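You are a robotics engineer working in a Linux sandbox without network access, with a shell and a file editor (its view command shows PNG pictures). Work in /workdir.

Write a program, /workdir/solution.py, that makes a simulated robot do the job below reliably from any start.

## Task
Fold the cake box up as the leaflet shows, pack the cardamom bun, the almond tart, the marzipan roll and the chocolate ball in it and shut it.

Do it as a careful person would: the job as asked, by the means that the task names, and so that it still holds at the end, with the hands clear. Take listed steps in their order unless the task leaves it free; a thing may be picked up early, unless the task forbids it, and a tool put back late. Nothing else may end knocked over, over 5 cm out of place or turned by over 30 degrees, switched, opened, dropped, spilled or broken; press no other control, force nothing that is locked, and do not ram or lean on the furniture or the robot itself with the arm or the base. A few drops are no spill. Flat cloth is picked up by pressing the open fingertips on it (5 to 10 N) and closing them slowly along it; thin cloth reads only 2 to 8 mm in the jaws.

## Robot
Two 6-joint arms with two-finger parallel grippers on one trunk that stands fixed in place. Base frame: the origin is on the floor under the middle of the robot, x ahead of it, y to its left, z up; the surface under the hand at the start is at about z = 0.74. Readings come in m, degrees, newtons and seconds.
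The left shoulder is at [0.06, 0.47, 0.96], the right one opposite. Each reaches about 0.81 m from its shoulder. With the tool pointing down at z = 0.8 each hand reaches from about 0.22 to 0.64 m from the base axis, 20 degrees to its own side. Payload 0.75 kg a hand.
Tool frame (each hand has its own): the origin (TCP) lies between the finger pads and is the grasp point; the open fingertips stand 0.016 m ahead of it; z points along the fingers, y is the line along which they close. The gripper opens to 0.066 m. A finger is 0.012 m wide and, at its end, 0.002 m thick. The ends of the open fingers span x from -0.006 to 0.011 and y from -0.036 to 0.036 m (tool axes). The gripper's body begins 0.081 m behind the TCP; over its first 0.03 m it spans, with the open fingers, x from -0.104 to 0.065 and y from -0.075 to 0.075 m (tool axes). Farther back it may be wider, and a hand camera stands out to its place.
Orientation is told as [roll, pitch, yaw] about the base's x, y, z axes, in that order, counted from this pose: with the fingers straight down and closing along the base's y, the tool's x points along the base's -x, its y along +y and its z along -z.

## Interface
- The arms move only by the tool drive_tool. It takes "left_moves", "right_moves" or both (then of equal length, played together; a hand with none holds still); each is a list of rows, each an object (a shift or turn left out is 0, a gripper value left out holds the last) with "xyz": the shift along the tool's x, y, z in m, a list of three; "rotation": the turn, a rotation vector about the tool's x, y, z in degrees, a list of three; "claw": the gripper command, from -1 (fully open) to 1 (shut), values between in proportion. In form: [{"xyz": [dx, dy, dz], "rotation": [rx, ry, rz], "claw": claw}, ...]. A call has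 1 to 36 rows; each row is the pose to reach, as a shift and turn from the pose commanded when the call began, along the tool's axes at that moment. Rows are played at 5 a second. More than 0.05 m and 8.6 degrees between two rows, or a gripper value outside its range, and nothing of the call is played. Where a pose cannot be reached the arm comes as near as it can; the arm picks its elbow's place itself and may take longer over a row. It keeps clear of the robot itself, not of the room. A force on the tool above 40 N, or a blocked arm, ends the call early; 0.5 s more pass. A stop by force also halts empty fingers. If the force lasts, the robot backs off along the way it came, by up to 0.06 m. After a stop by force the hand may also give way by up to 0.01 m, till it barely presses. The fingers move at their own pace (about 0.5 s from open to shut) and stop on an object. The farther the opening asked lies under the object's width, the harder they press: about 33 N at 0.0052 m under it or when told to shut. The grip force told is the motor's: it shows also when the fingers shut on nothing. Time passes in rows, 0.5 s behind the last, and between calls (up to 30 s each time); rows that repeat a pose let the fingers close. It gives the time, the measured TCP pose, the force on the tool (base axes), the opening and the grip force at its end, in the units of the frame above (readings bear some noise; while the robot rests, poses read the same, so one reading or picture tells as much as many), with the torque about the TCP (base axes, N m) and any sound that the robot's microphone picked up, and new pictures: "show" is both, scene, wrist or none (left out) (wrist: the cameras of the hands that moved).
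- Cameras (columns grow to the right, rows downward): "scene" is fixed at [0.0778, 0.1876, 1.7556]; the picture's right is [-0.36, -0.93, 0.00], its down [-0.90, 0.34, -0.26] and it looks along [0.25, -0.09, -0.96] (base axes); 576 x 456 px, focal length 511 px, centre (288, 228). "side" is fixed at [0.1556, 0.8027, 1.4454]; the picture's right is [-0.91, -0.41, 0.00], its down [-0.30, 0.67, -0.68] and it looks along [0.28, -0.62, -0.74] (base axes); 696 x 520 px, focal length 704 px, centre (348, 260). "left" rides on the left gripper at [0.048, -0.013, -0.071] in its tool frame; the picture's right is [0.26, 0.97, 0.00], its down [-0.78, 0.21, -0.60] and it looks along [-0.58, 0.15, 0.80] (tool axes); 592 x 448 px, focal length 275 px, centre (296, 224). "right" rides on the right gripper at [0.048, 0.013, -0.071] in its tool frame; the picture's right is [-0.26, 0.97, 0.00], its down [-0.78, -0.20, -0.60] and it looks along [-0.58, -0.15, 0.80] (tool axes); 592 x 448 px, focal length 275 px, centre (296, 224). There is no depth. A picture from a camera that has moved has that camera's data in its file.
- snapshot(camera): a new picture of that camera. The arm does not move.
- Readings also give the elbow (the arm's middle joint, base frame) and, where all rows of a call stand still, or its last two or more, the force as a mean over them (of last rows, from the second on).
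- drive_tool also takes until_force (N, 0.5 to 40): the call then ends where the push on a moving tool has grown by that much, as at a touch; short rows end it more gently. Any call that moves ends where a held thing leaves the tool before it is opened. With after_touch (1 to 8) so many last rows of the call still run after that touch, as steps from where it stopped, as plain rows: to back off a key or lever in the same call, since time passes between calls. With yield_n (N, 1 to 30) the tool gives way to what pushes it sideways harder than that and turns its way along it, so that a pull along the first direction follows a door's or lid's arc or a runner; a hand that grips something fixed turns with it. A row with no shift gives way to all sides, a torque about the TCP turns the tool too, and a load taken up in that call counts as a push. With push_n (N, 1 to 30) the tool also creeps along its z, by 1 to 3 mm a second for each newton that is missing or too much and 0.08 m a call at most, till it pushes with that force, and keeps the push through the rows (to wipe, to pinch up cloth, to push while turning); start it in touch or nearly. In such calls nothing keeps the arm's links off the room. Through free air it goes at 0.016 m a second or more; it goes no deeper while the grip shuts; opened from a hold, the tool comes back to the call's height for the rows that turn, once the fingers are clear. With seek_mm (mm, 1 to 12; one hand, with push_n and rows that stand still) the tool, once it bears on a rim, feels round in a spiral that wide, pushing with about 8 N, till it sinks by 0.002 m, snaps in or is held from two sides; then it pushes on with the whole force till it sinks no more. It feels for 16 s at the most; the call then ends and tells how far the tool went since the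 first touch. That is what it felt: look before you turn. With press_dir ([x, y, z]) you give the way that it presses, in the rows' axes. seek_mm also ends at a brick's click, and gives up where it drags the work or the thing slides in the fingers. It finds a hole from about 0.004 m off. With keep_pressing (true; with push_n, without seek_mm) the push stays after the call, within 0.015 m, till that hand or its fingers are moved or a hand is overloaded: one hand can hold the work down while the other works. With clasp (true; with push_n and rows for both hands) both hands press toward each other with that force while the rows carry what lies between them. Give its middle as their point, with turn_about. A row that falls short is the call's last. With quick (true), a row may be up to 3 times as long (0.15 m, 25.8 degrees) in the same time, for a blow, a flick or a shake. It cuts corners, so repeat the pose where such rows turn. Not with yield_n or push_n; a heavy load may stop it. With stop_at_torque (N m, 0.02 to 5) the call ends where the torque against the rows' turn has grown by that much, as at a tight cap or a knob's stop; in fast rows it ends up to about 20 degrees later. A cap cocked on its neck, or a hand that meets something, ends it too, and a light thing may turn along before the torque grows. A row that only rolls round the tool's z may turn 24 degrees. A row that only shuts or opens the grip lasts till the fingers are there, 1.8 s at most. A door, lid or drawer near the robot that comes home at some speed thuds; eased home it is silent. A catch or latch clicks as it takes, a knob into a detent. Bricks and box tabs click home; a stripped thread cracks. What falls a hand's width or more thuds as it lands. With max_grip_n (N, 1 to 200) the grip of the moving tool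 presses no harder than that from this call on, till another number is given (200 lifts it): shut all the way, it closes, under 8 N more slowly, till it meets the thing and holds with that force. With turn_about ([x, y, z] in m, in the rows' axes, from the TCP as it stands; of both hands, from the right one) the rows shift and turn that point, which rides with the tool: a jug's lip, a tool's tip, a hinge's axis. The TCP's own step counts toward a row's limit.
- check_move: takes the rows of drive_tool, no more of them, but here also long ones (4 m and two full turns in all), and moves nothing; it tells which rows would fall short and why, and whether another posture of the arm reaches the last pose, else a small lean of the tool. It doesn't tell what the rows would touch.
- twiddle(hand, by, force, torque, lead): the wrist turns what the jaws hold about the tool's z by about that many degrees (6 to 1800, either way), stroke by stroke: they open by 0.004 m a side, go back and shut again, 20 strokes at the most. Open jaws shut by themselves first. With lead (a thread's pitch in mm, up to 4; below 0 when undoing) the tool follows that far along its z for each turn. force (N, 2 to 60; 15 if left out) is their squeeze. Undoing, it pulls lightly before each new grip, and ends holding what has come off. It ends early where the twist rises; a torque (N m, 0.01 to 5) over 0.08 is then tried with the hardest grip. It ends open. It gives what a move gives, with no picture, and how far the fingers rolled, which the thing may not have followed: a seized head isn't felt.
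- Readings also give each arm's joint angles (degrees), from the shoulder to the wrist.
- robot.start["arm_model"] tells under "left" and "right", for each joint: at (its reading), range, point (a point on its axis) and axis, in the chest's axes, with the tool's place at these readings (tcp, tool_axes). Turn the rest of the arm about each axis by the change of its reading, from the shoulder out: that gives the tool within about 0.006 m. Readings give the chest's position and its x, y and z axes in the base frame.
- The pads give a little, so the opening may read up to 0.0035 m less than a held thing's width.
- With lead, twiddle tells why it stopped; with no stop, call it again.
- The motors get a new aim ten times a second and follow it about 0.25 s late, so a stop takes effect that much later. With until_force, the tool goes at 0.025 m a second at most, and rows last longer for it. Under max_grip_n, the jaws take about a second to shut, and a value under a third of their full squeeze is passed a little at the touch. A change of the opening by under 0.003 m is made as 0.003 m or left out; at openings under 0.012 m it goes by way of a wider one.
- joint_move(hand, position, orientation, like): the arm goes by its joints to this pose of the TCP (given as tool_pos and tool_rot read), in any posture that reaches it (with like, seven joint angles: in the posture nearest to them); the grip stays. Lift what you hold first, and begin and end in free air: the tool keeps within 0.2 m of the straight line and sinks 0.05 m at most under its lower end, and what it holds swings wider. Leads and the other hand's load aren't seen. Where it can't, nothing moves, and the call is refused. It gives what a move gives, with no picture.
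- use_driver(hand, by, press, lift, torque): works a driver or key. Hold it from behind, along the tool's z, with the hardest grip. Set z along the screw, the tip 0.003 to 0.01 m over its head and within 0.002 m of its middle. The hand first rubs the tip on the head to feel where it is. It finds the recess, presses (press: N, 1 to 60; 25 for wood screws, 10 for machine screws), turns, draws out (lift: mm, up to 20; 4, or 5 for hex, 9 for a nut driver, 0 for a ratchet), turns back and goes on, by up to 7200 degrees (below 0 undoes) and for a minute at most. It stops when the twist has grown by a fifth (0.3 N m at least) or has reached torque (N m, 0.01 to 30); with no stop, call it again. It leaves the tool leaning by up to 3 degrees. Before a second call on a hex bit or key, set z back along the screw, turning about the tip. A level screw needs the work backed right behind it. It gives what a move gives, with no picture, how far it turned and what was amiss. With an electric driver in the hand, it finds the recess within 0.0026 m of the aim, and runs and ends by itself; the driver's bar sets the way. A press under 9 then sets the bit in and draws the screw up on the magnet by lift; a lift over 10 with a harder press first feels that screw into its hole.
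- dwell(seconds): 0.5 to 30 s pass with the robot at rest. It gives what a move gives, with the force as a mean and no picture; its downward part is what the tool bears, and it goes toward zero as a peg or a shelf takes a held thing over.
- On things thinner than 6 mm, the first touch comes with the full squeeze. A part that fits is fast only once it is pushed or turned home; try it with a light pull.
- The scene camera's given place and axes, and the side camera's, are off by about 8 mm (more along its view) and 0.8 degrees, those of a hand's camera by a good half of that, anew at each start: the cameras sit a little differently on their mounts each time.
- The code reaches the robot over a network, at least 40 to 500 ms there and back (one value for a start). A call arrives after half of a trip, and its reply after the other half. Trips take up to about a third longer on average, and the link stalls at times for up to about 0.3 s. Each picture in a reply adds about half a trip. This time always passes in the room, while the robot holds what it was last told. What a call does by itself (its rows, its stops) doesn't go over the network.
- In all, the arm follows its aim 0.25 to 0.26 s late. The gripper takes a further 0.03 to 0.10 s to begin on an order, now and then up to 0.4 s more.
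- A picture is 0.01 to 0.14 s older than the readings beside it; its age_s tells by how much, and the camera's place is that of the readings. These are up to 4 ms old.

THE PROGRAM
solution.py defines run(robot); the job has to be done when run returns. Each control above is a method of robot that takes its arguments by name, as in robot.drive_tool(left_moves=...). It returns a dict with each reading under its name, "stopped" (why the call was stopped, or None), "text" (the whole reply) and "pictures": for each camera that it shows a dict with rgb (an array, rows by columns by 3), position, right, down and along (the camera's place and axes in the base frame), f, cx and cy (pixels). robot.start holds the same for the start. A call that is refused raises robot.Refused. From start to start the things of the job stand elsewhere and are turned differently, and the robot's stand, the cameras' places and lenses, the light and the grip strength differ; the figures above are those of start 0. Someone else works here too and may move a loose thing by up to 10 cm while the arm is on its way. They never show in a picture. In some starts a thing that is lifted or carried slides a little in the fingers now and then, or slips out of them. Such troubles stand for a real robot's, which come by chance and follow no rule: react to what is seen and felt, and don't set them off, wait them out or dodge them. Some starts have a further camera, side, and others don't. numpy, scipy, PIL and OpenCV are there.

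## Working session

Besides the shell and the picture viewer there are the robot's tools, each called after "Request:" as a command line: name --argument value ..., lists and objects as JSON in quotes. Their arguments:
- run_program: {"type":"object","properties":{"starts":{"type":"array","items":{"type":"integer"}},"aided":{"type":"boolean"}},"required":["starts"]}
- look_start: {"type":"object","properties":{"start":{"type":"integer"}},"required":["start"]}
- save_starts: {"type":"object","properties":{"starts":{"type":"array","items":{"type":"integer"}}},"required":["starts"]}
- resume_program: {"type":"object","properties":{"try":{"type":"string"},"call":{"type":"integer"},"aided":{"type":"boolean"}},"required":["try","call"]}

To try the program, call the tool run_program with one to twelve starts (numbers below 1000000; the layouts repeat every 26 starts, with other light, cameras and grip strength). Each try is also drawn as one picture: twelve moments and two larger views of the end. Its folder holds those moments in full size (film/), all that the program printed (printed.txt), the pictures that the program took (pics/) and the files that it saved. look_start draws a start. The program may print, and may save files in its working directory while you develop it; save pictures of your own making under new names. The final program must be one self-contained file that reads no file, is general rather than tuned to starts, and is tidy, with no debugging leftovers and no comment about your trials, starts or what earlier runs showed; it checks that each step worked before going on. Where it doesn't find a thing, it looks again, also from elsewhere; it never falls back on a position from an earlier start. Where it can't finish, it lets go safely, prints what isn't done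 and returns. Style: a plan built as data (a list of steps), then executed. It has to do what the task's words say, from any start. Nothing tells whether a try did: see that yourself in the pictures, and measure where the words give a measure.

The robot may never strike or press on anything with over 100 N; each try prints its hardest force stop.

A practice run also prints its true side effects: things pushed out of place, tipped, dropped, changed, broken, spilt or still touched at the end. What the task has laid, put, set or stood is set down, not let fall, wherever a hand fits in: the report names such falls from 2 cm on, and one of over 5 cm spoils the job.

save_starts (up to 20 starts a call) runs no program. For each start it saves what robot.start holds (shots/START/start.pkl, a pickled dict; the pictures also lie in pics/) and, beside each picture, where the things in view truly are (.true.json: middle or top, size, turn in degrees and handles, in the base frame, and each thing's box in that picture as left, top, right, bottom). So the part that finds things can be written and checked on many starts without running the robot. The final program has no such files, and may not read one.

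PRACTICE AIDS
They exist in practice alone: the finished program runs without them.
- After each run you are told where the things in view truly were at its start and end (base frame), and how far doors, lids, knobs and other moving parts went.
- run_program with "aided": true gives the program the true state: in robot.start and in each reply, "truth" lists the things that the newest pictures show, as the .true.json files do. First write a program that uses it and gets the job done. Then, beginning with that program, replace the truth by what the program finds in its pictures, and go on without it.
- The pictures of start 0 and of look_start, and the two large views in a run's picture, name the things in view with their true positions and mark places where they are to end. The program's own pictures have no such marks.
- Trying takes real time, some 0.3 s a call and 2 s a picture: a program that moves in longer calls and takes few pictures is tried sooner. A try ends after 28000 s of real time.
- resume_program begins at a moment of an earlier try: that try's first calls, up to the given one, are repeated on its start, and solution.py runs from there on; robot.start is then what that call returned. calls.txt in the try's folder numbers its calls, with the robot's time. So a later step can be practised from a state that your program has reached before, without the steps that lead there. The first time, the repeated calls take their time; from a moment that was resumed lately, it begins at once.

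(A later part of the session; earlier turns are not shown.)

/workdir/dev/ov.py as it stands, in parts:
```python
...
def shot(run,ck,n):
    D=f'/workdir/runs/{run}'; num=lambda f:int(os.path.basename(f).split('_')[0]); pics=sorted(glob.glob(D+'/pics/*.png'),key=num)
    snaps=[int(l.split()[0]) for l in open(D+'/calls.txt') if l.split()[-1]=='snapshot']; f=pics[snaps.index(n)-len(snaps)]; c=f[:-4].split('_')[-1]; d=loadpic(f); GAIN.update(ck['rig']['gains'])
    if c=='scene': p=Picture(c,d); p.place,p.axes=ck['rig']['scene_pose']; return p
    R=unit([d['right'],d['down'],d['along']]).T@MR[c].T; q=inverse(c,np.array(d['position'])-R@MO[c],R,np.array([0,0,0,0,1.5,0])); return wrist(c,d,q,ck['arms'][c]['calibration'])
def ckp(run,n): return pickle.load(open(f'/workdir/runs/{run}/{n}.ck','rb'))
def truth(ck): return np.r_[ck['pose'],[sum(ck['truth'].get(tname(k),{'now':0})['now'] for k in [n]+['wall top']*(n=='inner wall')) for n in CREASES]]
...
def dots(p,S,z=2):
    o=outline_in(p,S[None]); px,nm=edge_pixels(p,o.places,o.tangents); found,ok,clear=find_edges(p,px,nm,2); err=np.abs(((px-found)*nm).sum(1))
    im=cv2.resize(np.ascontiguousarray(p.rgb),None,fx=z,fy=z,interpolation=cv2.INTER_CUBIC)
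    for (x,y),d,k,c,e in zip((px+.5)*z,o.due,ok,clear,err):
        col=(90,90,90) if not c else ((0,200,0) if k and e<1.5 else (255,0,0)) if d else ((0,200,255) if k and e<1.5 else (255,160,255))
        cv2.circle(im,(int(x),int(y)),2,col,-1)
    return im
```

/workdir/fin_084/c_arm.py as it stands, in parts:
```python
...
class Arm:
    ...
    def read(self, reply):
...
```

```bash
cd /workdir && for s in 190 194 196; do echo "##### $s"; awk '/=== STEP 21/{p=1} p' runs/084_start$s/log.txt | grep "^---\|^===\|FIT\|STOP\|GLANCE" | cut -c1-210; done
```

```text
##### 190
=== STEP 21 shut the lid 2500 t2251
  FIT 2503 ['r'] 5 match 0.52 0.5 -2.8 0.0 cpu 0.0
  FIT 2504 ['s'] 5 match 0.55 1.4 -1.7 0.4 cpu 0.0
  FIT 2504 ['s'] 30 match 0.55 1.4 -1.7 0.4 cpu 0.0
GLANCE r 2504 t2256 340 113 -5 d 1.3 4.5 0.3 fw90 iw179 bw40 l4 f59 rs90 rfe90 rbe95 rw92 ls90 lfe90 lbe94 lw94 
  FIT 2550 ['r', 's'] 10 match 0.83 5.7 -1.5 -0.3 cpu 0.3
  FIT 2566 ['l', 's'] 10 match 0.97 -7.6 0.8 -0.2 cpu 1.4
--- survey<shut_lid 2566 t2344 343 114 -5 d -3.6 2.5 -0.3 fw90 iw183(-3) bw88(+4) l94(-11) f84 rs90 rfe90 rbe94 rw92 ls90 lfe90 lbe92 lw94 
  FIT 2582 ['l', 's'] 10 match 1.00 2.8 -0.3 0.1 cpu 1.9
--- survey<shut_lid 2582 t2387 343 114 -5 d -0.8 1.7 -0.1 fw90 iw187(-7) bw88(+3) l94(-11) f84 rs90 rfe90 rbe94 rw92 ls90 lfe90 lbe92 lw94 
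  FIT 2598 ['l', 's'] 10 match 1.00 0.8 0.0 -0.1 cpu 2.1
--- survey<shut_lid 2598 t2431 343 114 -5 d 0.0 1.8 -0.3 fw90 iw187(-7) bw88 l94(-10) f84 rs90 rfe90 rbe92(+4) rw92 ls90 lfe90 lbe92 lw94 
  FIT 2614 ['l', 's'] 10 match 1.00 0.2 0.1 0.0 cpu 2.1
--- survey<shut_lid 2614 t2474 343 114 -5 d -0.0 1.6 -0.2 fw90 iw189(-9) bw88(+3) l95(-11) f84 rs90 rfe90 rbe90(+5) rw92 ls90 lfe90 lbe90(+4) lw94 
=== end it did not stay 2614 t2474 343 114 -5 d -0.0 1.6 -0.2 fw90 iw189(-9) bw88(+3) l95(-11) f84 rs90 rfe90 rbe90(+5) rw92 ls90 lfe90 lbe90(+4) lw94 
=== cpu 56 mem 281396
##### 194
=== STEP 21 shut the lid 1946 t2192
  FIT 1949 ['r'] 5 match 0.40 -0.1 -3.4 -0.1 cpu 0.0
  FIT 1950 ['s'] 5 match 0.70 0.9 -3.5 -0.7 cpu 0.0
  FIT 1950 ['s'] 30 match 0.70 0.8 -3.4 -0.7 cpu 0.0
GLANCE r 1950 t2196 344 96 -5 d 1.3 3.4 0.8 fw90 iw179 bw40 l3(+4) f65 rs90 rfe90(-5) rbe94 rw96 ls90 lfe90(-5) lbe96 lw91(-5) 
  FIT 1994 ['r', 's'] 10 match 0.92 2.8 -1.8 0.1 cpu 0.3
  FIT 2016 ['r', 's'] 10 match 0.90 -1.2 -0.7 0.2 cpu 0.3
  FIT 2040 ['r', 's'] 10 match 0.93 -0.5 0.6 0.2 cpu 0.3
--- FAILED 2040 Failed the flap does not go in shut_lid<run<run<<module><_run_code
  FIT 2048 ['l', 's'] 10 match 1.00 -0.6 -1.1 -0.1 cpu 1.7
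--- survey<run 2048 t2306 345 103 -4 d 1.9 0.0 0.5 fw90 iw179 bw87 l86 f92(-34) rs90 rfe90(-6) rbe90(+4) rw96 ls90 lfe90(-6) lbe96 lw91(-5) 
  FIT 2051 ['r'] 5 match 0.61 -1.0 1.0 0.2 cpu 0.0
GLANCE r 2051 t2316 345 103 -4 d 1.1 1.0 0.6 fw90 iw179 bw87 l86 f92(-34) rs90 rfe90(-6) rbe90(+4) rw96 ls90 lfe90(-6) lbe96 lw91(-5) 
  FIT 2097 ['r', 's'] 10 match 0.63 6.2 -3.2 -0.1 cpu 0.3
  FIT 2113 ['l', 's'] 10 match 1.00 -0.8 -0.6 -0.1 cpu 2.1
--- survey<shut_lid 2113 t2417 349 100 -4 d 2.1 0.0 0.4 fw90 iw180 bw88 l94(-9) f85(-25) rs90 rfe90(-5) rbe95 rw96 ls90 lfe90(-6) lbe96 lw91(-5) 
  FIT 2116 ['r'] 5 match 0.61 -1.0 0.7 0.1 cpu 0.0
GLANCE r 2116 t2427 349 100 -4 d 0.9 0.8 0.6 fw90 iw180 bw88 l94(-9) f85(-25) rs90 rfe90(-5) rbe95 rw96 ls90 lfe90(-6) lbe96 lw91(-5) 
  FIT 2162 ['r', 's'] 10 match 0.80 5.6 -0.7 -0.0 cpu 0.3
  FIT 2178 ['l', 's'] 10 match 1.00 -1.1 -1.2 -0.2 cpu 2.0
--- survey<shut_lid 2178 t2527 353 99 -4 d 1.9 0.1 0.3 fw90 iw180 bw88 l95(-8) f84(-27) rs90 rfe90(-5) rbe91(+3) rw96 ls90 lfe90(-6) lbe96 lw91(-5) 
  FIT 2181 ['r'] 5 match 0.62 -1.0 0.3 0.1 cpu 0.0
GLANCE r 2181 t2537 353 99 -4 d 1.0 0.4 0.4 fw90 iw180 bw88 l95(-8) f84(-27) rs90 rfe90(-5) rbe91(+3) rw96 ls90 lfe90(-6) lbe96 lw91(-5) 
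  FIT 2229 ['r', 's'] 10 match 0.66 0.4 0.1 0.3 cpu 0.3
  FIT 2245 ['l', 's'] 10 match 1.00 -1.1 -0.6 -0.2 cpu 2.1
--- survey<shut_lid 2245 t2639 351 98 -4 d 1.9 0.3 0.3 fw90 iw179 bw88 l95(-9) f85(-27) rs90 rfe90(-5) rbe90(+4) rw96 ls90 lfe90(-6) lbe96 lw91(-5) 
=== end the flap does not go in 2245 t2639 351 98 -4 d 1.9 0.3 0.3 fw90 iw179 bw88 l95(-9) f85(-27) rs90 rfe90(-5) rbe90(+4) rw96 ls90 lfe90(-6) lbe96 lw91(-5) 
=== cpu 52 mem 314316
##### 196
=== STEP 21 shut the lid 1818 t1846
  FIT 1821 ['r'] 5 match 0.55 0.1 -1.5 0.1 cpu 0.0
  FIT 1822 ['s'] 5 match 0.62 0.1 -1.4 0.0 cpu 0.0
  FIT 1822 ['s'] 30 match 0.64 0.2 -0.4 0.1 cpu 0.0
GLANCE r 1822 t1850 335 124 -5 d 4.3 -3.0 -0.6 fw90 iw179 bw40 l4(+3) f58 rs90 rfe90 rbe95 rw92 ls89 lfe84(+6) lbe93 lw94 
  FIT 1866 ['r', 's'] 10 match 0.90 2.6 -1.5 -0.3 cpu 0.3
  FIT 1882 ['l', 's'] 10 match 0.88 0.2 0.4 0.2 cpu 1.5
--- survey<shut_lid 1882 t1942 338 125 -5 d 4.3 -3.7 -0.2 fw90 iw180 bw88(+9) l94(-13) f84(-32) rs90 rfe90 rbe90(+5) rw92 ls90 lfe84(+6) lbe93 lw94 
  FIT 1898 ['l', 's'] 10 match 0.98 0.5 0.4 0.0 cpu 1.5
--- survey<shut_lid 1898 t1986 338 125 -5 d 4.7 -3.5 -0.3 fw90 iw180 bw88 l94(-8) f84(-14) rs90(+3) rfe90 rbe90(+5) rw92 ls90 lfe84(+6) lbe93 lw94 
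  FIT 1914 ['l', 's'] 10 match 0.98 0.3 0.1 -0.0 cpu 1.7
--- survey<shut_lid 1914 t2031 338 126 -5 d 5.1 -4.0 -0.2 fw90 iw180 bw88(-3) l95(-8) f84(-13) rs90(+3) rfe90 rbe90(+5) rw92 ls90 lfe84(+6) lbe93 lw94 
  FIT 1930 ['l', 's'] 10 match 0.98 0.1 -0.0 -0.1 cpu 1.5
--- survey<shut_lid 1930 t2076 338 126 -5 d 5.2 -4.0 -0.2 fw90 iw180 bw88(-3) l95(-9) f84(-12) rs90(+3) rfe90 rbe90(+5) rw92 ls90 lfe84(+6) lbe93 lw94 
=== end it did not stay 1930 t2076 338 126 -5 d 5.2 -4.0 -0.2 fw90 iw180 bw88(-3) l95(-9) f84(-12) rs90(+3) rfe90 rbe90(+5) rw92 ls90 lfe84(+6) lbe93 lw94 
=== cpu 42 mem 275764
```

```bash
cd /workdir && cat fin/a_geom.py; sed -n '/1972/,/1976/p' runs/084_start191/calls.txt | cut -c1-400 | head; grep -n "TEXT 1973\|SHORT" runs/084_start191/log.txt | cut -c1-420 | head -6; grep -c "out of reach" runs/08[234]*/log.txt | grep -v ":0"; grep -H "SHORT" runs/08[34]*/log.txt | grep -v 191 | cut -c6-260
```

```text
"""Fold the cake box as the leaflet shows, pack the four cakes in it and shut it.

The job is the list PLAN at the end of this file. Every step acts, looks at the result with the
cameras and tries again if it fell short. World places are in metres; places on the box are in
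millimetres in its own frame (origin in the middle of its floor, x to its right side, y to its
lid, z up). Angles are in degrees, except those of the arms' joints.
"""
import copy
import re
from collections import namedtuple
from contextlib import suppress
from functools import partial
from itertools import product

import cv2
import numpy as np
from scipy.optimize import least_squares
from scipy.spatial.transform import Rotation

TABLE = 0.74
UP = np.array([0.0, 0.0, 1.0])
DOWNWARD = np.diag([-1.0, 1.0, -1.0])


class Failed(Exception):
    """A step cannot be finished."""


class Moved(Failed):
    """The box is not where it was last seen."""


class Unreachable(Failed):
    """A pose is out of the arm's reach; nothing of that move was played."""


# ---------------------------------------------------------------------------------- geometry

def unit(v):
    v = np.asarray(v, float)
    return v / (np.linalg.norm(v, axis=-1, keepdims=True) + 1e-12)


def polar(angle):
    return np.array([np.cos(np.radians(angle)), np.sin(np.radians(angle))])


def cos(angle):
    return np.cos(np.radians(angle))


def sin(angle):
    return np.sin(np.radians(angle))


def heading(v):
    return np.degrees(np.arctan2(v[1], v[0]))


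def ramp(start, end, steps):
    return np.linspace(start, end, steps + 1)[1:]


def turn(vector):
    """The matrix of a rotation vector."""
    return cv2.Rodrigues(np.radians(np.array(vector, float)))[0]


def turn_of(matrix):
    """The rotation vector of a matrix."""
    return Rotation.from_matrix(matrix).as_rotvec(degrees=True)


def about(axis, radians):
    i, j = (axis + 1) % 3, (axis + 2) % 3
    matrix = np.eye(3)
    matrix[i, i] = matrix[j, j] = np.cos(radians)
    matrix[j, i] = np.sin(radians)
    matrix[i, j] = -matrix[j, i]
    return matrix


def leaning(toward, angle, spin):
    """Tool axes: the fingers lean by angle toward one heading and close along the heading spin."""
    return turn([angle * sin(toward), -angle * cos(toward), 0]) @ turn([0, 0, spin - 90]) @ DOWNWARD


# -------------------------------------------------------------------------------- kinematics

SHOULDER = {'left': np.array([0.06, 0.47, 0.96]), 'right': np.array([0.06, -0.47, 0.96])}
JOINT_SIGN = {'left': np.array([-1, 1, 1, -1, 1, -1]), 'right': np.ones(6)}
UPPER_ARM = np.array([0.05955, 0.0, 0.3])
FOREARM, HAND = 0.3, 0.1998
FLANGE = np.array([[0.0, 0, 1], [0, 1, 0], [-1, 0, 0]])
JOINT_LOW = np.radians([-175, -104, 2, -175, -105, -175])
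JOINT_HIGH = np.radians([175, 70, 178, 175, 126, 175])
DEAD_BAND = np.radians([0.17, 1.1, 0.45, 0.25, 0.4, 0.3])
STIFFNESS = np.array([43, 215, 215, 10.4, 37, 10.4])
TIP = np.array([0.0032, 0.0, 0.016])
JAWS = 66


def links(q):
    """Axes of the waist, forearm, wrist and hand, and the elbow and wrist from the shoulder."""
    waist = about(2, q[0])
    forearm = waist @ about(1, q[1] + q[2] - np.pi / 2)
    wrist = forearm @ about(0, q[3])
    elbow = waist @ about(1, q[1]) @ UPPER_ARM
    return waist, forearm, wrist, wrist @ about(1, q[4]), elbow, elbow + FOREARM * forearm[:, 0]


def forward(hand, q):
    *_, last, _, wrist_at = links(q)
    axes = last @ about(0, q[5]) @ FLANGE
    return SHOULDER[hand] + wrist_at + HAND * axes[:, 2], axes


def jacobian(q):
    waist, forearm, wrist, last, elbow_at, wrist_at = links(q)
    axes = np.array([UP, waist[:, 1], waist[:, 1], forearm[:, 0], wrist[:, 1], last[:, 0]])
    points = np.array([np.zeros(3), np.zeros(3), elbow_at, wrist_at, wrist_at, wrist_at])
    return np.vstack([np.cross(axes, wrist_at + HAND * last[:, 0] - points).T, axes.T])


def inverse(hand, place, axes, near=None):
    """The joint angles that put the TCP there, or None: those nearest to near, else with the wrist not flipped."""
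    wrist = place - HAND * axes[:, 2] - SHOULDER[hand]
    span, upper = np.linalg.norm(wrist), np.linalg.norm(UPPER_ARM)
    if span > upper + FOREARM - 1e-4:
        return None
    crank = np.arctan2(UPPER_ARM[0], UPPER_ARM[2])
    q1 = np.arctan2(wrist[1], wrist[0])
    q2 = (np.arctan2(np.hypot(*wrist[:2]), wrist[2]) - crank
          - np.arccos((upper ** 2 + span ** 2 - FOREARM ** 2) / (2 * upper * span)))
    q3 = np.pi + crank - np.arccos((upper ** 2 + FOREARM ** 2 - span ** 2) / (2 * upper * FOREARM))
    m = (about(2, q1) @ about(1, q2 + q3 - np.pi / 2)).T @ axes @ FLANGE.T
    both = [np.array([q1, q2, q3, np.arctan2(s * m[1, 0], -s * m[2, 0]),
                      s * np.arccos(np.clip(m[0, 0], -1, 1)), np.arctan2(s * m[0, 1], s * m[0, 2])])
            for s in (1, -1)]
    if near is None:
        return both[int(abs(both[0][3]) > np.radians(125))]
    return min(both, key=lambda q: np.abs(q - near)[3:] @ [1, 9, 1])


def joint_errors(calibration, q):
    """True minus read joint angles: fixed offsets, and sag under the arm's own weight."""
    waist, forearm, wrist, last, elbow_at, wrist_at = links(q)
    hand = 0.096 * last[:, 0]
    lower = hand + 0.96 * (wrist_at - elbow_at) + 0.135 * forearm[:, 0]
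    loads = ((lower + 2.24 * elbow_at, waist[:, 1]), (lower, waist[:, 1]),
             (hand, forearm[:, 0]), (hand, wrist[:, 1]))
    weight = [9.81 * (moment[0] * axis[1] - moment[1] * axis[0]) for moment, axis in loads]
    return calibration[6:12] + calibration[12:18] * np.array([0, *weight, 0])


1972 2134.2 s check_move
1973 2135.9 s drive_tool
1974 2136.1 s check_move
1975 2140.3 s drive_tool
1976 2140.5 s check_move
2026:SHORT right hand would fall short: row 2 (row 2: the arm can't take that pose from this posture; short by 0.013 m and 1.0 degrees; another posture of the arm reaches the last pose)
2064:TEXT 1973 ["right hand out of reach, approached as far as the arm can: row 5 (row 5: the arm can't take that pose from this posture; short by 0.005 m and 0.0 degrees)", 'head pan, tilt: [-11.2, 67.9]']
2085:SHORT right hand would fall short: row 2, 3, 4, 5, 6, 7 (row 2: the arm would meet the robot's body; short by 0.02 m and 6.0 degrees; no clear posture reaches the last pose from here)
2087:SHORT right hand would fall short: row 2, 3, 4, 5, 6, 15, 16 (row 2: the arm would meet the robot's body; short by 0.013 m and 4.0 degrees; another posture of the arm reaches the last pose)
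2089:SHORT right hand would fall short: row 2, 3, 4, 5 (row 2: the arm would meet the robot's body; short by 0.013 m and 4.0 degrees; another posture of the arm reaches the last pose)
2091:SHORT right hand would fall short: row 6, 7, 8, 9, 10, 11, 12, 13, 14, 15, 16, 17, 18, 19, 20, 21, 22 (row 6: joint 4 at its end (1 is at the shoulder); short by 0.019 m and 4.0 degrees; another posture of the arm reaches the last pose)
runs/084_start191/log.txt:1
083_start163/log.txt:SHORT left hand would fall short: row 1, 2, 3 (row 1: joint 6 at its end (1 is at the shoulder); short by 0.004 m and 2.0 degrees; another posture of the arm reaches the last pose)
084_start194/log.txt:SHORT right hand would fall short: row 1, 2 (row 1: the arm would meet the robot's body; short by 0.007 m and 1.0 degrees; no clear posture reaches the last pose from here; it does with the tool turned by [12.0, 9.0, -1.0] degrees abo
084_start194/log.txt:SHORT right hand would fall short: row 1, 2 (row 1: the arm would meet the robot's body; short by 0.004 m and 0.0 degrees; no clear posture reaches the last pose from here; it does with the tool turned by [12.0, 9.0, -1.0] degrees abo
084_start194/log.txt:SHORT right hand would fall short: row 1, 2 (row 1: the arm would meet the robot's body; short by 0.006 m and 1.0 degrees; no clear posture reaches the last pose from here; it does with the tool turned by [12.0, 9.0, -1.0] degrees abo
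084_start194/log.txt:SHORT right hand would fall short: row 1, 2 (row 1: the arm would meet the robot's body; short by 0.007 m and 1.0 degrees; no clear posture reaches the last pose from here; it does with the tool turned by [12.0, 9.0, -1.0] degrees abo
084_start194/log.txt:SHORT right hand would fall short: row 1, 2 (row 1: the arm would meet the robot's body; short by 0.011 m and 1.0 degrees; no clear posture reaches the last pose from here; it does with the tool turned by [12.0, 9.0, -1.0] degrees abo
```

```bash
cd /workdir && cat fin/b_box.py
```

```text
# ---------------------------------------------------------------------------------- pictures

def white_balance(rgb):
    """Gains that take out a camera's colour cast, from a picture that shows much of the wooden table."""
    colours = cv2.GaussianBlur(rgb.astype('f4'), (0, 0), 1.5).reshape(-1, 3)
    colours = colours[(colours[:, 0] > 90) & (colours[:, 0] < 245)]
    if len(colours) < 5000:
        return np.ones(3, 'f4')
    tints = colours / colours[:, :1]
    wood = tints[tints[:, 2] < 1.15 * np.percentile(tints[:, 2], 10)]
    return np.float32(np.clip([1, 0.785, 0.54] / np.median(wood, 0), 0.75, 1.25))


class Picture:
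    """A picture with its camera's pose, and the maps that the fits read."""

    def __init__(self, camera, data, gains, q=None):
        self.camera, self.q, self.rgb = camera, q, data['rgb']
        self.focal, self.centre = data['f'], np.array([data['cx'], data['cy']]) - 0.5
        self.place = np.array(data['position'], float)
        self.axes = unit([data['right'], data['down'], data['along']]).T
        self.image = image = cv2.GaussianBlur(self.rgb * gains, (0, 0), 0.7)
        bright, blueness = image.max(2), (image[..., 2] + 2) / (image[..., 0] + 2)
        dark = (bright < 0.36 * np.percentile(bright, 97)) & (blueness > 0.68) | (bright < 40)
        square = np.ones((7, 7), 'u1')
        self.robot = cv2.dilate(cv2.morphologyEx(dark.astype('u1'), cv2.MORPH_OPEN, square), square) > 0
        self.wood = (blueness < 0.65) & ~self.robot
        self.tones = np.dstack([np.maximum(image[..., 2] - 0.35 * image[..., 0], 0), blueness])
        self.tones[self.robot] = np.nan

    def project(self, points, place=None, axes=None):
        """Pixels of world points; those behind the camera fall far outside."""
        seen = (points - (self.place if place is None else place)) @ (self.axes if axes is None else axes)
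        depth = seen[..., 2:]
        return np.where(depth > 0.02, self.centre + self.focal * seen[..., :2] / np.maximum(depth, 0.02), -999.0)

    def shows(self, pixels):
        return ((pixels > 3) & (pixels < np.array(self.rgb.shape[1::-1]) - 4)).all(-1)

    def top_view(self, image, grid, height=TABLE):
        """An image of this picture laid out on a level grid of world points."""
        return sample(image, self.project(np.dstack([grid, np.full(grid.shape[:2], height)])))


def sample(image, pixels):
    """The image at a table of pixels, NaN outside it."""
    image, pixels = np.asarray(image, 'f4'), pixels.astype('f4')
    if not pixels.size:
        return np.zeros(pixels.shape[:2] + image.shape[2:], 'f4')
    return np.concatenate([cv2.remap(image, pixels[i:i + 30000], None, cv2.INTER_LINEAR, borderValue=(np.nan,) * 4)
                           for i in range(0, len(pixels), 30000)])


def across(image, pixels, normals, steps):
    return sample(image, pixels[:, None] + normals[:, None] * steps[:, None])


def card_ends(tones, gap):
    """From 0 to 1, how plainly card gives way to wood or to a cut edge along these profiles."""
    inside, outside = tones[:, :-gap], tones[:, gap:]
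    darker = (inside[..., 0] - outside[..., 0]) / (inside[..., 0] + 15) / 0.45
    browner = (inside[..., 1] - outside[..., 1]) / 0.2
    return (0.45 * np.clip(darker, 0, 1) + 0.55 * np.clip(browner, 0, 1)) * (inside[..., 1] > 0.6)


def votes(picture, pixels, normals, offsets, slack, due):
    """Support for outline points moved along their normals by each row of offsets (pixels)."""
    reach = int(min(np.abs(offsets).max(initial=0), 70) + slack) + 1
    ends = card_ends(across(picture.tones, pixels, normals, np.arange(-reach - 2.0, reach + 3)), 4)
    if not ends.size:
        return np.zeros(offsets.shape, 'f4')
    wide = cv2.dilate(np.nan_to_num(ends), np.ones((1, 2 * int(slack) + 1), 'u1'))
    ends = np.where(np.isnan(ends), 0, cv2.blur(wide, (2 * int(slack / 2 + 0.5) + 1, 1)) - 0.25 * due[:, None])
    columns = np.clip(offsets + (reach + 0.5), 0, 2 * reach).astype('i4')
    return ends.astype('f4').ravel()[columns + np.arange(len(ends), dtype='i4') * ends.shape[1]]


def peak_middles(slopes, peaks, steps):
    """The middle of the given peak in each row of slopes, in the measure of steps."""
    near = np.clip(peaks[:, None] + np.arange(-3, 4), 0, len(steps) - 1)
    weights = np.maximum(np.take_along_axis(slopes, near, 1), 0) ** 2
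    return (weights * steps[near]).sum(1) / (weights.sum(1) + 1e-9)


def find_edges(picture, pixels, normals, reach):
    """The nearest edge of card along each normal, whether there is one, and whether the view is clear."""
    steps = np.arange(-reach - 2, reach + 2.01, 0.5)
    tones = across(picture.tones, pixels, normals, steps)
    ends = card_ends(tones, 8)
    slope = np.nan_to_num(tones[:, 3:-5, 0] - tones[:, 5:-3, 0])
    steps, rows = steps[4:-4], np.arange(len(pixels))
    best = (np.nan_to_num(ends) * np.maximum(slope, 0) * np.exp(-0.5 * (steps / reach) ** 2)).argmax(1)
    found = pixels + normals * peak_middles(slope, best, steps)[:, None]
    return found, ends[rows, best] > 0.25, ~np.isnan(ends).any(1)


def shifted(place, axes, change, pivot):
    """A camera's pose after a small shift (m) and turn (rad) about a pivot; takes many at once."""
    turns = Rotation.from_rotvec(change[..., 3:]).as_matrix()
    return pivot + turns @ (place - pivot) + change[..., :3], turns @ axes


# ----------------------------------------------------------------------------- the box's model

Panel = namedtuple('Panel', 'name parent pivot axis outline')


def box_panels():
    """The blank's panels; each hangs on its parent by a crease, and its outline runs anticlockwise."""
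    def whole(half):
        return half + [(-x, y) for x, y in half[::-1]]

    ear = [(94.9, 73.3), (143, 73.3), (143, 113.2), (132.9, 133.5), (94.9, 133.5)]
    wing = [(86.3, 136), (96.3, 138), (105, 143.5), (114, 153), (122, 165), (132.4, 185.5), (132.4, 249.1),
            (88, 266.6), (86.3, 266.6)]
    panels = [
        Panel('floor', None, (0, 0), (0, 0), whole([(91.4, -76.5), (91.4, 76.6)])),
        Panel('front wall', 'floor', (0, -76.5), (-1, 0), whole([(93.3, -129.7), (93.3, -82), (91.8, -76.5)])),
        Panel('wall top', 'front wall', (0, -129.7), (-1, 0), whole([(89, -136.4), (89.2, -129.7)])),
        Panel('inner wall', 'wall top', (0, -136.4), (-1, 0),
              whole([(32.5, -188), (35, -191), (67.3, -191), (69.8, -188), (86.2, -188), (89, -136.4)])),
        Panel('back wall', 'floor', (0, 76.6), (1, 0), whole([(91.8, 76.6), (91.8, 130)])),
        Panel('lid', 'back wall', (0, 130), (1, 0), whole([(86.3, 130), (86.3, 273)])),
        Panel('flap', 'lid', (0, 273), (1, 0), whole([(82.5, 273), (70.8, 318.3)]))]
    for side, sx in (('right', 1), ('left', -1)):
        def mirrored(outline, sy=1):
            return [(sx * x, sy * y) for x, y in outline][::sx * sy]
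        panels += [
            Panel(side + ' side', 'floor', (sx * 91.4, 0), (0, -sx),
                  mirrored([(91.4, -73.3), (144.9, -73.3), (144.9, 73.3), (91.4, 73.3)])),
            Panel(side + ' front ear', side + ' side', (0, -73.3), (-1, 0), mirrored(ear, -1)),
            Panel(side + ' back ear', side + ' side', (0, 73.3), (1, 0), mirrored(ear)),
            Panel(side + ' wing', 'lid', (sx * 86.3, 0), (0, -sx), mirrored(wing))]
    return panels


PANELS = box_panels()
INDEX = {panel.name: i for i, panel in enumerate(PANELS)}
BOUNDS = np.array([[np.min(p.outline, 0), np.max(p.outline, 0)] for p in PANELS]) / 1000
MIDDLE, HALF_THICK = 0.0014, 0.0012

# A state of the box is x, y (mm), yaw and these angles. The inner wall's is shared by the two
# creases beside the wall top.
CREASES = [panel.name for panel in PANELS if panel.name not in ('floor', 'wall top')]
SLOT = {name: 3 + i for i, name in enumerate(CREASES)}


def outline_points(spacing=7):
    """Points on both faces along all edges: panel, place, tangent, face, the panel across a crease or -1."""
    loops = [(i, panel.outline) for i, panel in enumerate(PANELS)]
    loops += [(0, [(x, -72.3), (x, -68), (x + 36.5, -68), (x + 36.5, -72.3)]) for x in (32.3, -68.8)]
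    found = []
    for i, loop in loops:
        creases = [(INDEX[p.parent] if j == i else j, p) for j, p in enumerate(PANELS)
                   if p.parent and i in (j, INDEX[p.parent])]
        for a, b in zip(np.array(loop, float), np.roll(loop, -1, 0)):
            length, tangent = np.linalg.norm(b - a), unit(b - a)
            other = next((j for j, p in creases
                          if all(abs((end - p.pivot) @ p.axis[::-1]) < 0.1 for end in (a, b))), -1)
            count = int(length / spacing + 0.3)
            for k in range(count):
                place = (a + tangent * (1.5 + (length - 3) * (k + 0.5) / count)) / 1000
                for face in (-1, 1) if other < 0 else (-1,):
                    found.append((i, [*place, MIDDLE + face * HALF_THICK], [*tangent, 0], face, other))
    return [np.array(column) for column in zip(*found)]


EDGE_PANEL, EDGE_PLACE, EDGE_TANGENT, EDGE_FACE, EDGE_ACROSS = outline_points()


def edges_on(names):
    """Which outline points lie on these panels or on any that hang on them."""
    found = set(names) | ({'wall top'} if 'inner wall' in names else set())
    for panel in PANELS:
        if panel.parent in found:
            found.add(panel.name)
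    return np.isin(EDGE_PANEL, [INDEX[name] for name in found])


def panel_poses(states):
    """Axes and origins of all panels, for a stack of states."""
    axes = np.empty((len(states), len(PANELS), 3, 3))
    origins = np.empty((len(states), len(PANELS), 3))
    axes[:, 0] = Rotation.from_rotvec(states[:, 2:3] * UP, degrees=True).as_matrix()
    origins[:, 0, :2], origins[:, 0, 2] = states[:, :2] / 1000, TABLE
    for i, panel in enumerate(PANELS[1:], 1):
        shared = panel.name in ('wall top', 'inner wall')
        angles = states[:, SLOT['inner wall']] / 2 if shared else states[:, SLOT[panel.name]]
        fold = Rotation.from_rotvec(angles[:, None] * [*panel.axis, 0], degrees=True).as_matrix()
        pivot, parent = np.array([*np.divide(panel.pivot, 1000), MIDDLE]), INDEX[panel.parent]
        axes[:, i] = axes[:, parent] @ fold
        origins[:, i] = origins[:, parent] + np.einsum('kij,kj->ki', axes[:, parent], pivot - fold @ pivot)
    return axes, origins


def panel_corners(state):
    axes, origins = panel_poses(state[None])
    return [origins[0, i] + np.divide(panel.outline, 1000) @ axes[0, i, :, :2].T for i, panel in enumerate(PANELS)]


def edge_places(poses, which=slice(None)):
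    axes, origins = (part[:, EDGE_PANEL[which]] for part in poses)
    return origins + np.einsum('knij,nj->kni', axes, EDGE_PLACE[which])


def edge_pixels(picture, places, tangents, place=None, axes=None):
    """Pixels of outline points, and their normals pointing off the card."""
    pixels = picture.project(places, place, axes)
    along = unit(picture.project(places + 0.001 * tangents, place, axes) - pixels)
    return pixels, np.stack([-along[..., 1], along[..., 0]], -1)


Outline = namedtuple('Outline', 'row point places tangents due')


def outline_in(picture, states, which=None):
    """The outline points that the picture would show, for each row of states.

    Those on a face turned to the camera are due to show as an edge, unless only more card lies beside them.
    """
    which = np.arange(len(EDGE_PANEL)) if which is None else np.flatnonzero(which)
    axes, origins = poses = panel_poses(states)
    eye = np.einsum('kpji,kpj->kpi', axes, picture.place - origins) - MIDDLE * UP
    panel, other, face = EDGE_PANEL[which], EDGE_ACROSS[which], EDGE_FACE[which]
    facing = eye[:, panel, 2] * face > 0
    cut_shows = ((eye[:, panel] - EDGE_PLACE[which]) * np.cross(EDGE_TANGENT[which], UP)).sum(-1) > 0
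    places = edge_places(poses, which)
    row, column = np.nonzero(np.where(other < 0, facing | cut_shows, facing & (eye[:, other, 2] > 0))
                             & picture.shows(picture.project(places)))
    places, clear, backed = places[row, column], np.ones(len(row), bool), np.zeros(len(row), bool)
    for i, (low, high) in enumerate(BOUNDS):
        local = np.einsum('ni,nij->nj', places - origins[row, i], axes[row, i]) - MIDDLE * UP
        share = local[:, 2] / (local[:, 2] - eye[row, i, 2] + 1e-12)
        cross = (local + share[:, None] * (eye[row, i] - local))[:, :2]
        met = (share < 1) & ((cross > low) & (cross < high)).all(1) & (panel[column] != i)
        clear &= ~(met & (share > 0))
        backed |= met & (other[column] != i)
    due = facing[row, column] & (~backed | cut_shows[row, column] & (other[column] < 0))
    row, column, point = row[clear], column[clear], which[column[clear]]
    tangents = np.einsum('nij,nj->ni', axes[row, panel[column]], EDGE_TANGENT[point]) * face[column, None]
    return Outline(row, point, places[clear], tangents, due[clear])


# --------------------------------------------------------------------------- fitting the box

def search(pictures, state, ranges, shift=0, spin=0, ignore=()):
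    """The best state on a grid: angles of some creases within ranges, and shifts and turns of the box."""
    coarse = max(2.5, shift / 5)
    steps = [np.arange(-round(span / step), round(span / step) + 1) * step
             for span, step in ((shift, coarse), (shift, coarse), (spin, coarse / 2))]
    changes = np.stack(np.meshgrid(*steps), -1).reshape(-1, 3).astype('f4')
    step = {'back wall': 1.5, 'lid': 1.5, 'front wall': 2.0}
    grid = np.meshgrid(*[np.arange(low, high + 0.1, max(step.get(name, 3), (high - low) / 45))
                         for name, (low, high) in ranges.items()])
    states = np.tile(state, (grid[0].size if ranges else 1, 1))
    for name, angles in zip(ranges, grid):
        states[:, SLOT[name]] = angles.ravel()
    moving, known = edges_on(ranges), ~edges_on(ignore)
    seen = outline_in(pictures[0], state[None]).places
    if not len(seen):
        return state
    pivot = np.average(seen, 0, np.linalg.norm(seen - pictures[0].place, axis=1) ** -3)
    score = (-0.02 * np.abs(states - state).sum(1)
             - 2 * ((changes / [shift + 1, shift + 1, spin + 1]) ** 2).sum(1)[:, None])
    for picture in pictures:
        for rows, which in ((states, moving & known), (state[None], ~moving & known)):
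            o = outline_in(picture, rows, which)
            pixels, normals = edge_pixels(picture, o.places, o.tangents)
            nudges = ([0.001, 0, 0], [0, 0.001, 0], np.cross(UP, o.places - pivot) * np.pi / 180)
            slopes = np.array([((picture.project(o.places + d) - pixels) * normals).sum(1) for d in nudges], 'f4')
            slack = 0.0006 * coarse * picture.focal / np.linalg.norm(pivot - picture.place)
            support = np.pad(votes(picture, pixels, normals, changes @ slopes, slack, o.due), ((0, 0), (1, 0)))
            by_row = np.diff(support.cumsum(1)[:, np.searchsorted(o.row, np.arange(len(rows) + 1))])
            score += by_row * (0.5 if picture.q is None else 1)
    change, row = np.unravel_index(score.argmax(), score.shape)
    best, (dx, dy, dyaw) = states[row], changes[change]
    best[:2] = (pivot * 1000 + turn([0, 0, dyaw]) @ ([*best[:2], 0] - pivot * 1000))[:2] + [dx, dy]
    best[2] += dyaw
    return best


Fit = namedtuple('Fit', 'state doubt match edges')


def refine(pictures, state, spread):
    """Least squares on the edges. The first picture sets the frame; the others may sit a little off."""
    prior, count = state.copy(), len(state)
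    slack = [np.repeat([0.0004, 0.002] if i == 0 else [0.0012, 0.003], 3) for i in range(len(pictures))]
    scale = np.concatenate([spread, *slack])
    x = np.zeros(len(scale))
    for reach in (5, 4, 3, 2, 2):
        normal, gradient = np.eye(len(x)), x.copy()
        state = prior + (x * scale)[:count]
        poses = panel_poses(state + np.vstack([np.zeros(count), np.eye(count) * 0.01]))
        expected, matched = [], []
        for i, picture in enumerate(pictures):
            own = slice(count + 6 * i, count + 6 * i + 6)
            changes = (x * scale)[own] + np.vstack([np.zeros(6), np.eye(6) * 1e-5])
            pivot = picture.place if picture.q is not None else np.array([*prior[:2] / 1000, TABLE])
            eyes, axes = shifted(picture.place, picture.axes, changes, pivot)
            o = outline_in(picture, state[None])
            places = edge_places(poses, o.point)
            pixels, normals = edge_pixels(picture, o.places, o.tangents, eyes[0], axes[0])
            found, ok, clear = find_edges(picture, pixels, normals, reach if picture.q is not None else 2)
            slopes = np.zeros((len(x), len(pixels)))
            slopes[:count] = ((picture.project(places[1:], eyes[0], axes[0]) - pixels) * normals).sum(-1) / 0.01
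            slopes[own] = ((picture.project(o.places, eyes[1:, None], axes[1:]) - pixels) * normals).sum(-1) / 1e-5
            slopes *= scale[:, None]
            error = ((pixels - found) * normals).sum(1)
            weight = ok * clear * np.where(o.due, 1, 0.3) / (1 + (error / (0.35 * reach)) ** 2)
            normal += (slopes * weight) @ slopes.T
            gradient += slopes @ (weight * error)
            expected.append(np.sum(o.due & clear))
            matched.append(o.point[o.due & clear & ok & (np.abs(error) < 1.5)])
        x -= np.linalg.solve(normal, gradient)
    doubt = (np.sqrt(np.diag(np.linalg.inv(normal))) * scale)[:count]
    edges = np.bincount(EDGE_PANEL[np.concatenate(matched)], minlength=len(PANELS))
    return Fit(prior + (x * scale)[:count], doubt, len(matched[0]) / max(expected[0], 25), edges)


def fit_box(pictures, state, free=(), shift=10, spin=5):
    """Fit the box to pictures. free: groups of creases that may have moved, each as {name: range}."""
    before, names = state, [name for group in free for name in group]
    if free and len(free[0]) == 1:
        state = search(pictures, state, free[0], shift, spin, [name for name in names if name not in free[0]])
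    else:
        state = search(pictures, state, {}, shift, spin, names)
    for group in free:
        state = search(pictures, state, group)
    spread = np.r_[4, 4, 2, np.where(np.abs(state[3:]) > 2, 1.0, 0.15)]
    spread[[SLOT[name] for name in names]] = 6
    fit = refine(pictures, state, spread)
    unseen = (spread > 5) & (fit.doubt > 3.5)
    fit.state[unseen] = before[unseen]
    return fit


def bare_share(picture, state):
    """How much of the place where the box should be shows the table instead, leaving out where cakes may be."""
    mask = np.zeros(picture.wood.shape, 'u1')
    outlines = [np.round(picture.project(corners)).astype('i4') for corners in panel_corners(state)]
    for outline in outlines:
        cv2.fillPoly(mask, [outline], 1)
    if state[SLOT['front wall']] > 80:
        walls = np.vstack([outlines[INDEX[name]] for name in ('left side', 'right side')])
        cv2.fillConvexPoly(mask, cv2.convexHull(walls), 0)
    mask = cv2.erode(mask, np.ones((5, 5), 'u1')) > 0
    return picture.wood[mask].sum() / max(1000, (~picture.robot)[mask].sum())


def locate_camera(picture, state, pivot, spread):
    """The pose from which a picture shows the flat blank, weights for errors in it, and the share of edges found."""
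    spread, random = np.repeat(spread, 3), np.random.default_rng(0)
    start, change = (picture.place, picture.axes), np.zeros(6)
    picture = copy.copy(picture)
    for width, slack in ((1, 5), (0.5, 4), (0.25, 2.5), (0.1, 1.5), (0, 4), (0, 3), (0, 2)):
        eyes, axes = shifted(*start, change + np.vstack([np.zeros(6), np.diag(spread) / 100]), pivot)
        picture.place, picture.axes = eyes[0], axes[0]
        o = outline_in(picture, state[None], EDGE_FACE > 0)
        pixels, normals = edge_pixels(picture, o.places, o.tangents)
        slopes = ((picture.project(o.places, eyes[1:, None], axes[1:]) - pixels) * normals).sum(-1) * 100
        if width:
            tries = np.vstack([np.zeros(6), random.normal(size=(4000, 6)) * width])
            score = votes(picture, pixels, normals, (tries @ slopes).astype('f4'), slack, o.due).sum(1)
            change += spread * tries[np.argmax(score - ((tries + change / spread) ** 2).sum(1))]
        else:
            found, ok, clear = find_edges(picture, pixels, normals, slack)
            error = ((pixels - found) * normals).sum(1)
            weighed = slopes * ok * clear / (1 + (error / (0.35 * slack)) ** 2)
            change -= spread * np.linalg.solve(np.eye(6) + weighed @ slopes.T, change / spread + weighed @ error)
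    doubt = np.linalg.inv(1e-3 * np.eye(6) + 0.3 * weighed @ slopes.T) * np.outer(spread, spread)
    weights = np.linalg.inv(np.linalg.cholesky(doubt + np.diag(np.repeat([0.0005, 0.003], 3) ** 2)))
    match = np.sum(ok & clear & (np.abs(error) < 1.2)) / max(clear.sum(), 40)
    return *shifted(*start, change, pivot), weights, match
```

```bash
cd /workdir && cat dev/ov.py dev/ov3.py dev/pic.py; ls runs/084_start194/pics | tail -30; ls runs/084_start194/*.ck | sort -t/ -k3 -n | tail -8
```

```text
"overlay: python3 dev/ov.py run ck call [call...]  (draws the checkpoint's estimate on those snapshots; 'T' prefix for the truth)"
import sys; A=sys.argv[1:]; __name__='x'
exec(open('/workdir/fin/t_data.py').read())
def shot(run,ck,n):
    D=f'/workdir/runs/{run}'; num=lambda f:int(os.path.basename(f).split('_')[0]); pics=sorted(glob.glob(D+'/pics/*.png'),key=num)
    snaps=[int(l.split()[0]) for l in open(D+'/calls.txt') if l.split()[-1]=='snapshot']; f=pics[snaps.index(n)-len(snaps)]; c=f[:-4].split('_')[-1]; d=loadpic(f); GAIN.update(ck['rig']['gains'])
    if c=='scene': p=Picture(c,d); p.place,p.axes=ck['rig']['scene_pose']; return p
    R=unit([d['right'],d['down'],d['along']]).T@MR[c].T; q=inverse(c,np.array(d['position'])-R@MO[c],R,np.array([0,0,0,0,1.5,0])); return wrist(c,d,q,ck['arms'][c]['calibration'])
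def ckp(run,n): return pickle.load(open(f'/workdir/runs/{run}/{n}.ck','rb'))
def truth(ck): return np.r_[ck['pose'],[sum(ck['truth'].get(tname(k),{'now':0})['now'] for k in [n]+['wall top']*(n=='inner wall')) for n in CREASES]]
if A:
    ck=ckp(A[0],A[1].lstrip('T')); S=truth(ck) if A[1][0]=='T' else ck['job']['box']; ims=[]
    for n in A[2:]:
        p=shot(A[0],ck,int(n)); f=fit_box([p],S,shift=5,spin=2.5); print(n,p.camera,round(f.match,2),(f.state-S)[:3].round(1),f.doubt[:3].round(1),f.edges.sum()); ims.append(draw(p,S))
    sheet(ims,min(3,len(ims)) if len(ims)!=4 else 2)
def dots(p,S,z=2):
    o=outline_in(p,S[None]); px,nm=edge_pixels(p,o.places,o.tangents); found,ok,clear=find_edges(p,px,nm,2); err=np.abs(((px-found)*nm).sum(1))
    im=cv2.resize(np.ascontiguousarray(p.rgb),None,fx=z,fy=z,interpolation=cv2.INTER_CUBIC)
    for (x,y),d,k,c,e in zip((px+.5)*z,o.due,ok,clear,err):
        col=(90,90,90) if not c else ((0,200,0) if k and e<1.5 else (255,0,0)) if d else ((0,200,255) if k and e<1.5 else (255,160,255))
        cv2.circle(im,(int(x),int(y)),2,col,-1)
    return im
"python3 dev/ov3.py run ck: last three pictures before a checkpoint, estimate (top) and estimate with true angles (bottom)"
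import sys; B=sys.argv[1:]; sys.argv=sys.argv[:1]; exec(open('/workdir/dev/ov.py').read())
ck=ckp(B[0],B[1]); S=ck['job']['box']; T=np.r_[S[:3],truth(ck)[3:]]
snaps=[int(l.split()[0]) for l in open(f'/workdir/runs/{B[0]}/calls.txt') if l.split()[-1]=='snapshot']; ns=[n for n in snaps if n<=int(B[1])][-3:]
P_=[shot(B[0],ck,n) for n in ns]
rows=[np.hstack([cv2.resize(dots(p,s,2),(640,484),interpolation=cv2.INTER_AREA) for p in P_]) for s in (S,T)]
cv2.imwrite('/workdir/v/a.png',np.vstack(rows)[...,::-1])
"python3 dev/pic.py run call...: montage of those snapshots"
import sys,glob,os; sys.path.insert(0,'/workdir/dev'); from mont import mont
D=f'/workdir/runs/{sys.argv[1]}'; pics=sorted(glob.glob(D+'/pics/*.png'),key=lambda f:int(os.path.basename(f).split('_')[0]))
snaps=[int(l.split()[0]) for l in open(D+'/calls.txt') if l.split()[-1]=='snapshot']
mont([pics[min(range(len(snaps)),key=lambda i:abs(snaps[i]-int(n)))-len(snaps)] for n in sys.argv[2:]],'/workdir/v/a.png',W=int(os.environ.get('W',500)))
878_left.json
878_left.png
905_left.json
905_left.png
908_left.json
908_left.png
909_scene.json
909_scene.png
912_left.json
912_left.png
939_left.json
939_left.png
942_left.json
942_left.png
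943_scene.json
943_scene.png
946_left.json
946_left.png
978_left.json
978_left.png
981_left.json
981_left.png
982_scene.json
982_scene.png
985_left.json
985_left.png
996_left.json
996_left.png
997_scene.json
997_scene.png
runs/084_start194/1850.ck
runs/084_start194/1882.ck
runs/084_start194/1914.ck
runs/084_start194/1946.ck
runs/084_start194/2048.ck
runs/084_start194/2113.ck
runs/084_start194/2178.ck
runs/084_start194/2245.ck
```

```bash
cd /workdir && cat > dev/ov4.py <<'EOF'
"ov4.py run ck call...: raw | estimate | truth for these snapshots"
import sys; B=sys.argv[1:]; sys.argv=sys.argv[:1]; exec(open('/workdir/dev/ov.py').read())
ck=ckp(B[0],B[1]); S=ck['job']['box']; T=truth(ck)
rows=[]
for n in B[2:]:
    p=shot(B[0],ck,int(n)); rs=lambda im:cv2.resize(im,(640,484),interpolation=cv2.INTER_AREA)
    rows.append(np.hstack([rs(cv2.resize(p.rgb,None,fx=2,fy=2,interpolation=cv2.INTER_CUBIC)),rs(dots(p,S)),rs(dots(p,T))]))
cv2.imwrite('/workdir/v/a.png',np.vstack(rows)[...,::-1])
EOF
python3 dev/ov4.py 084_start194 2048 2039 2047; cp v/a.png v/b.png; python3 dev/ov4.py 084_start190 2566 2549 2565
```

```text
(no output)
```

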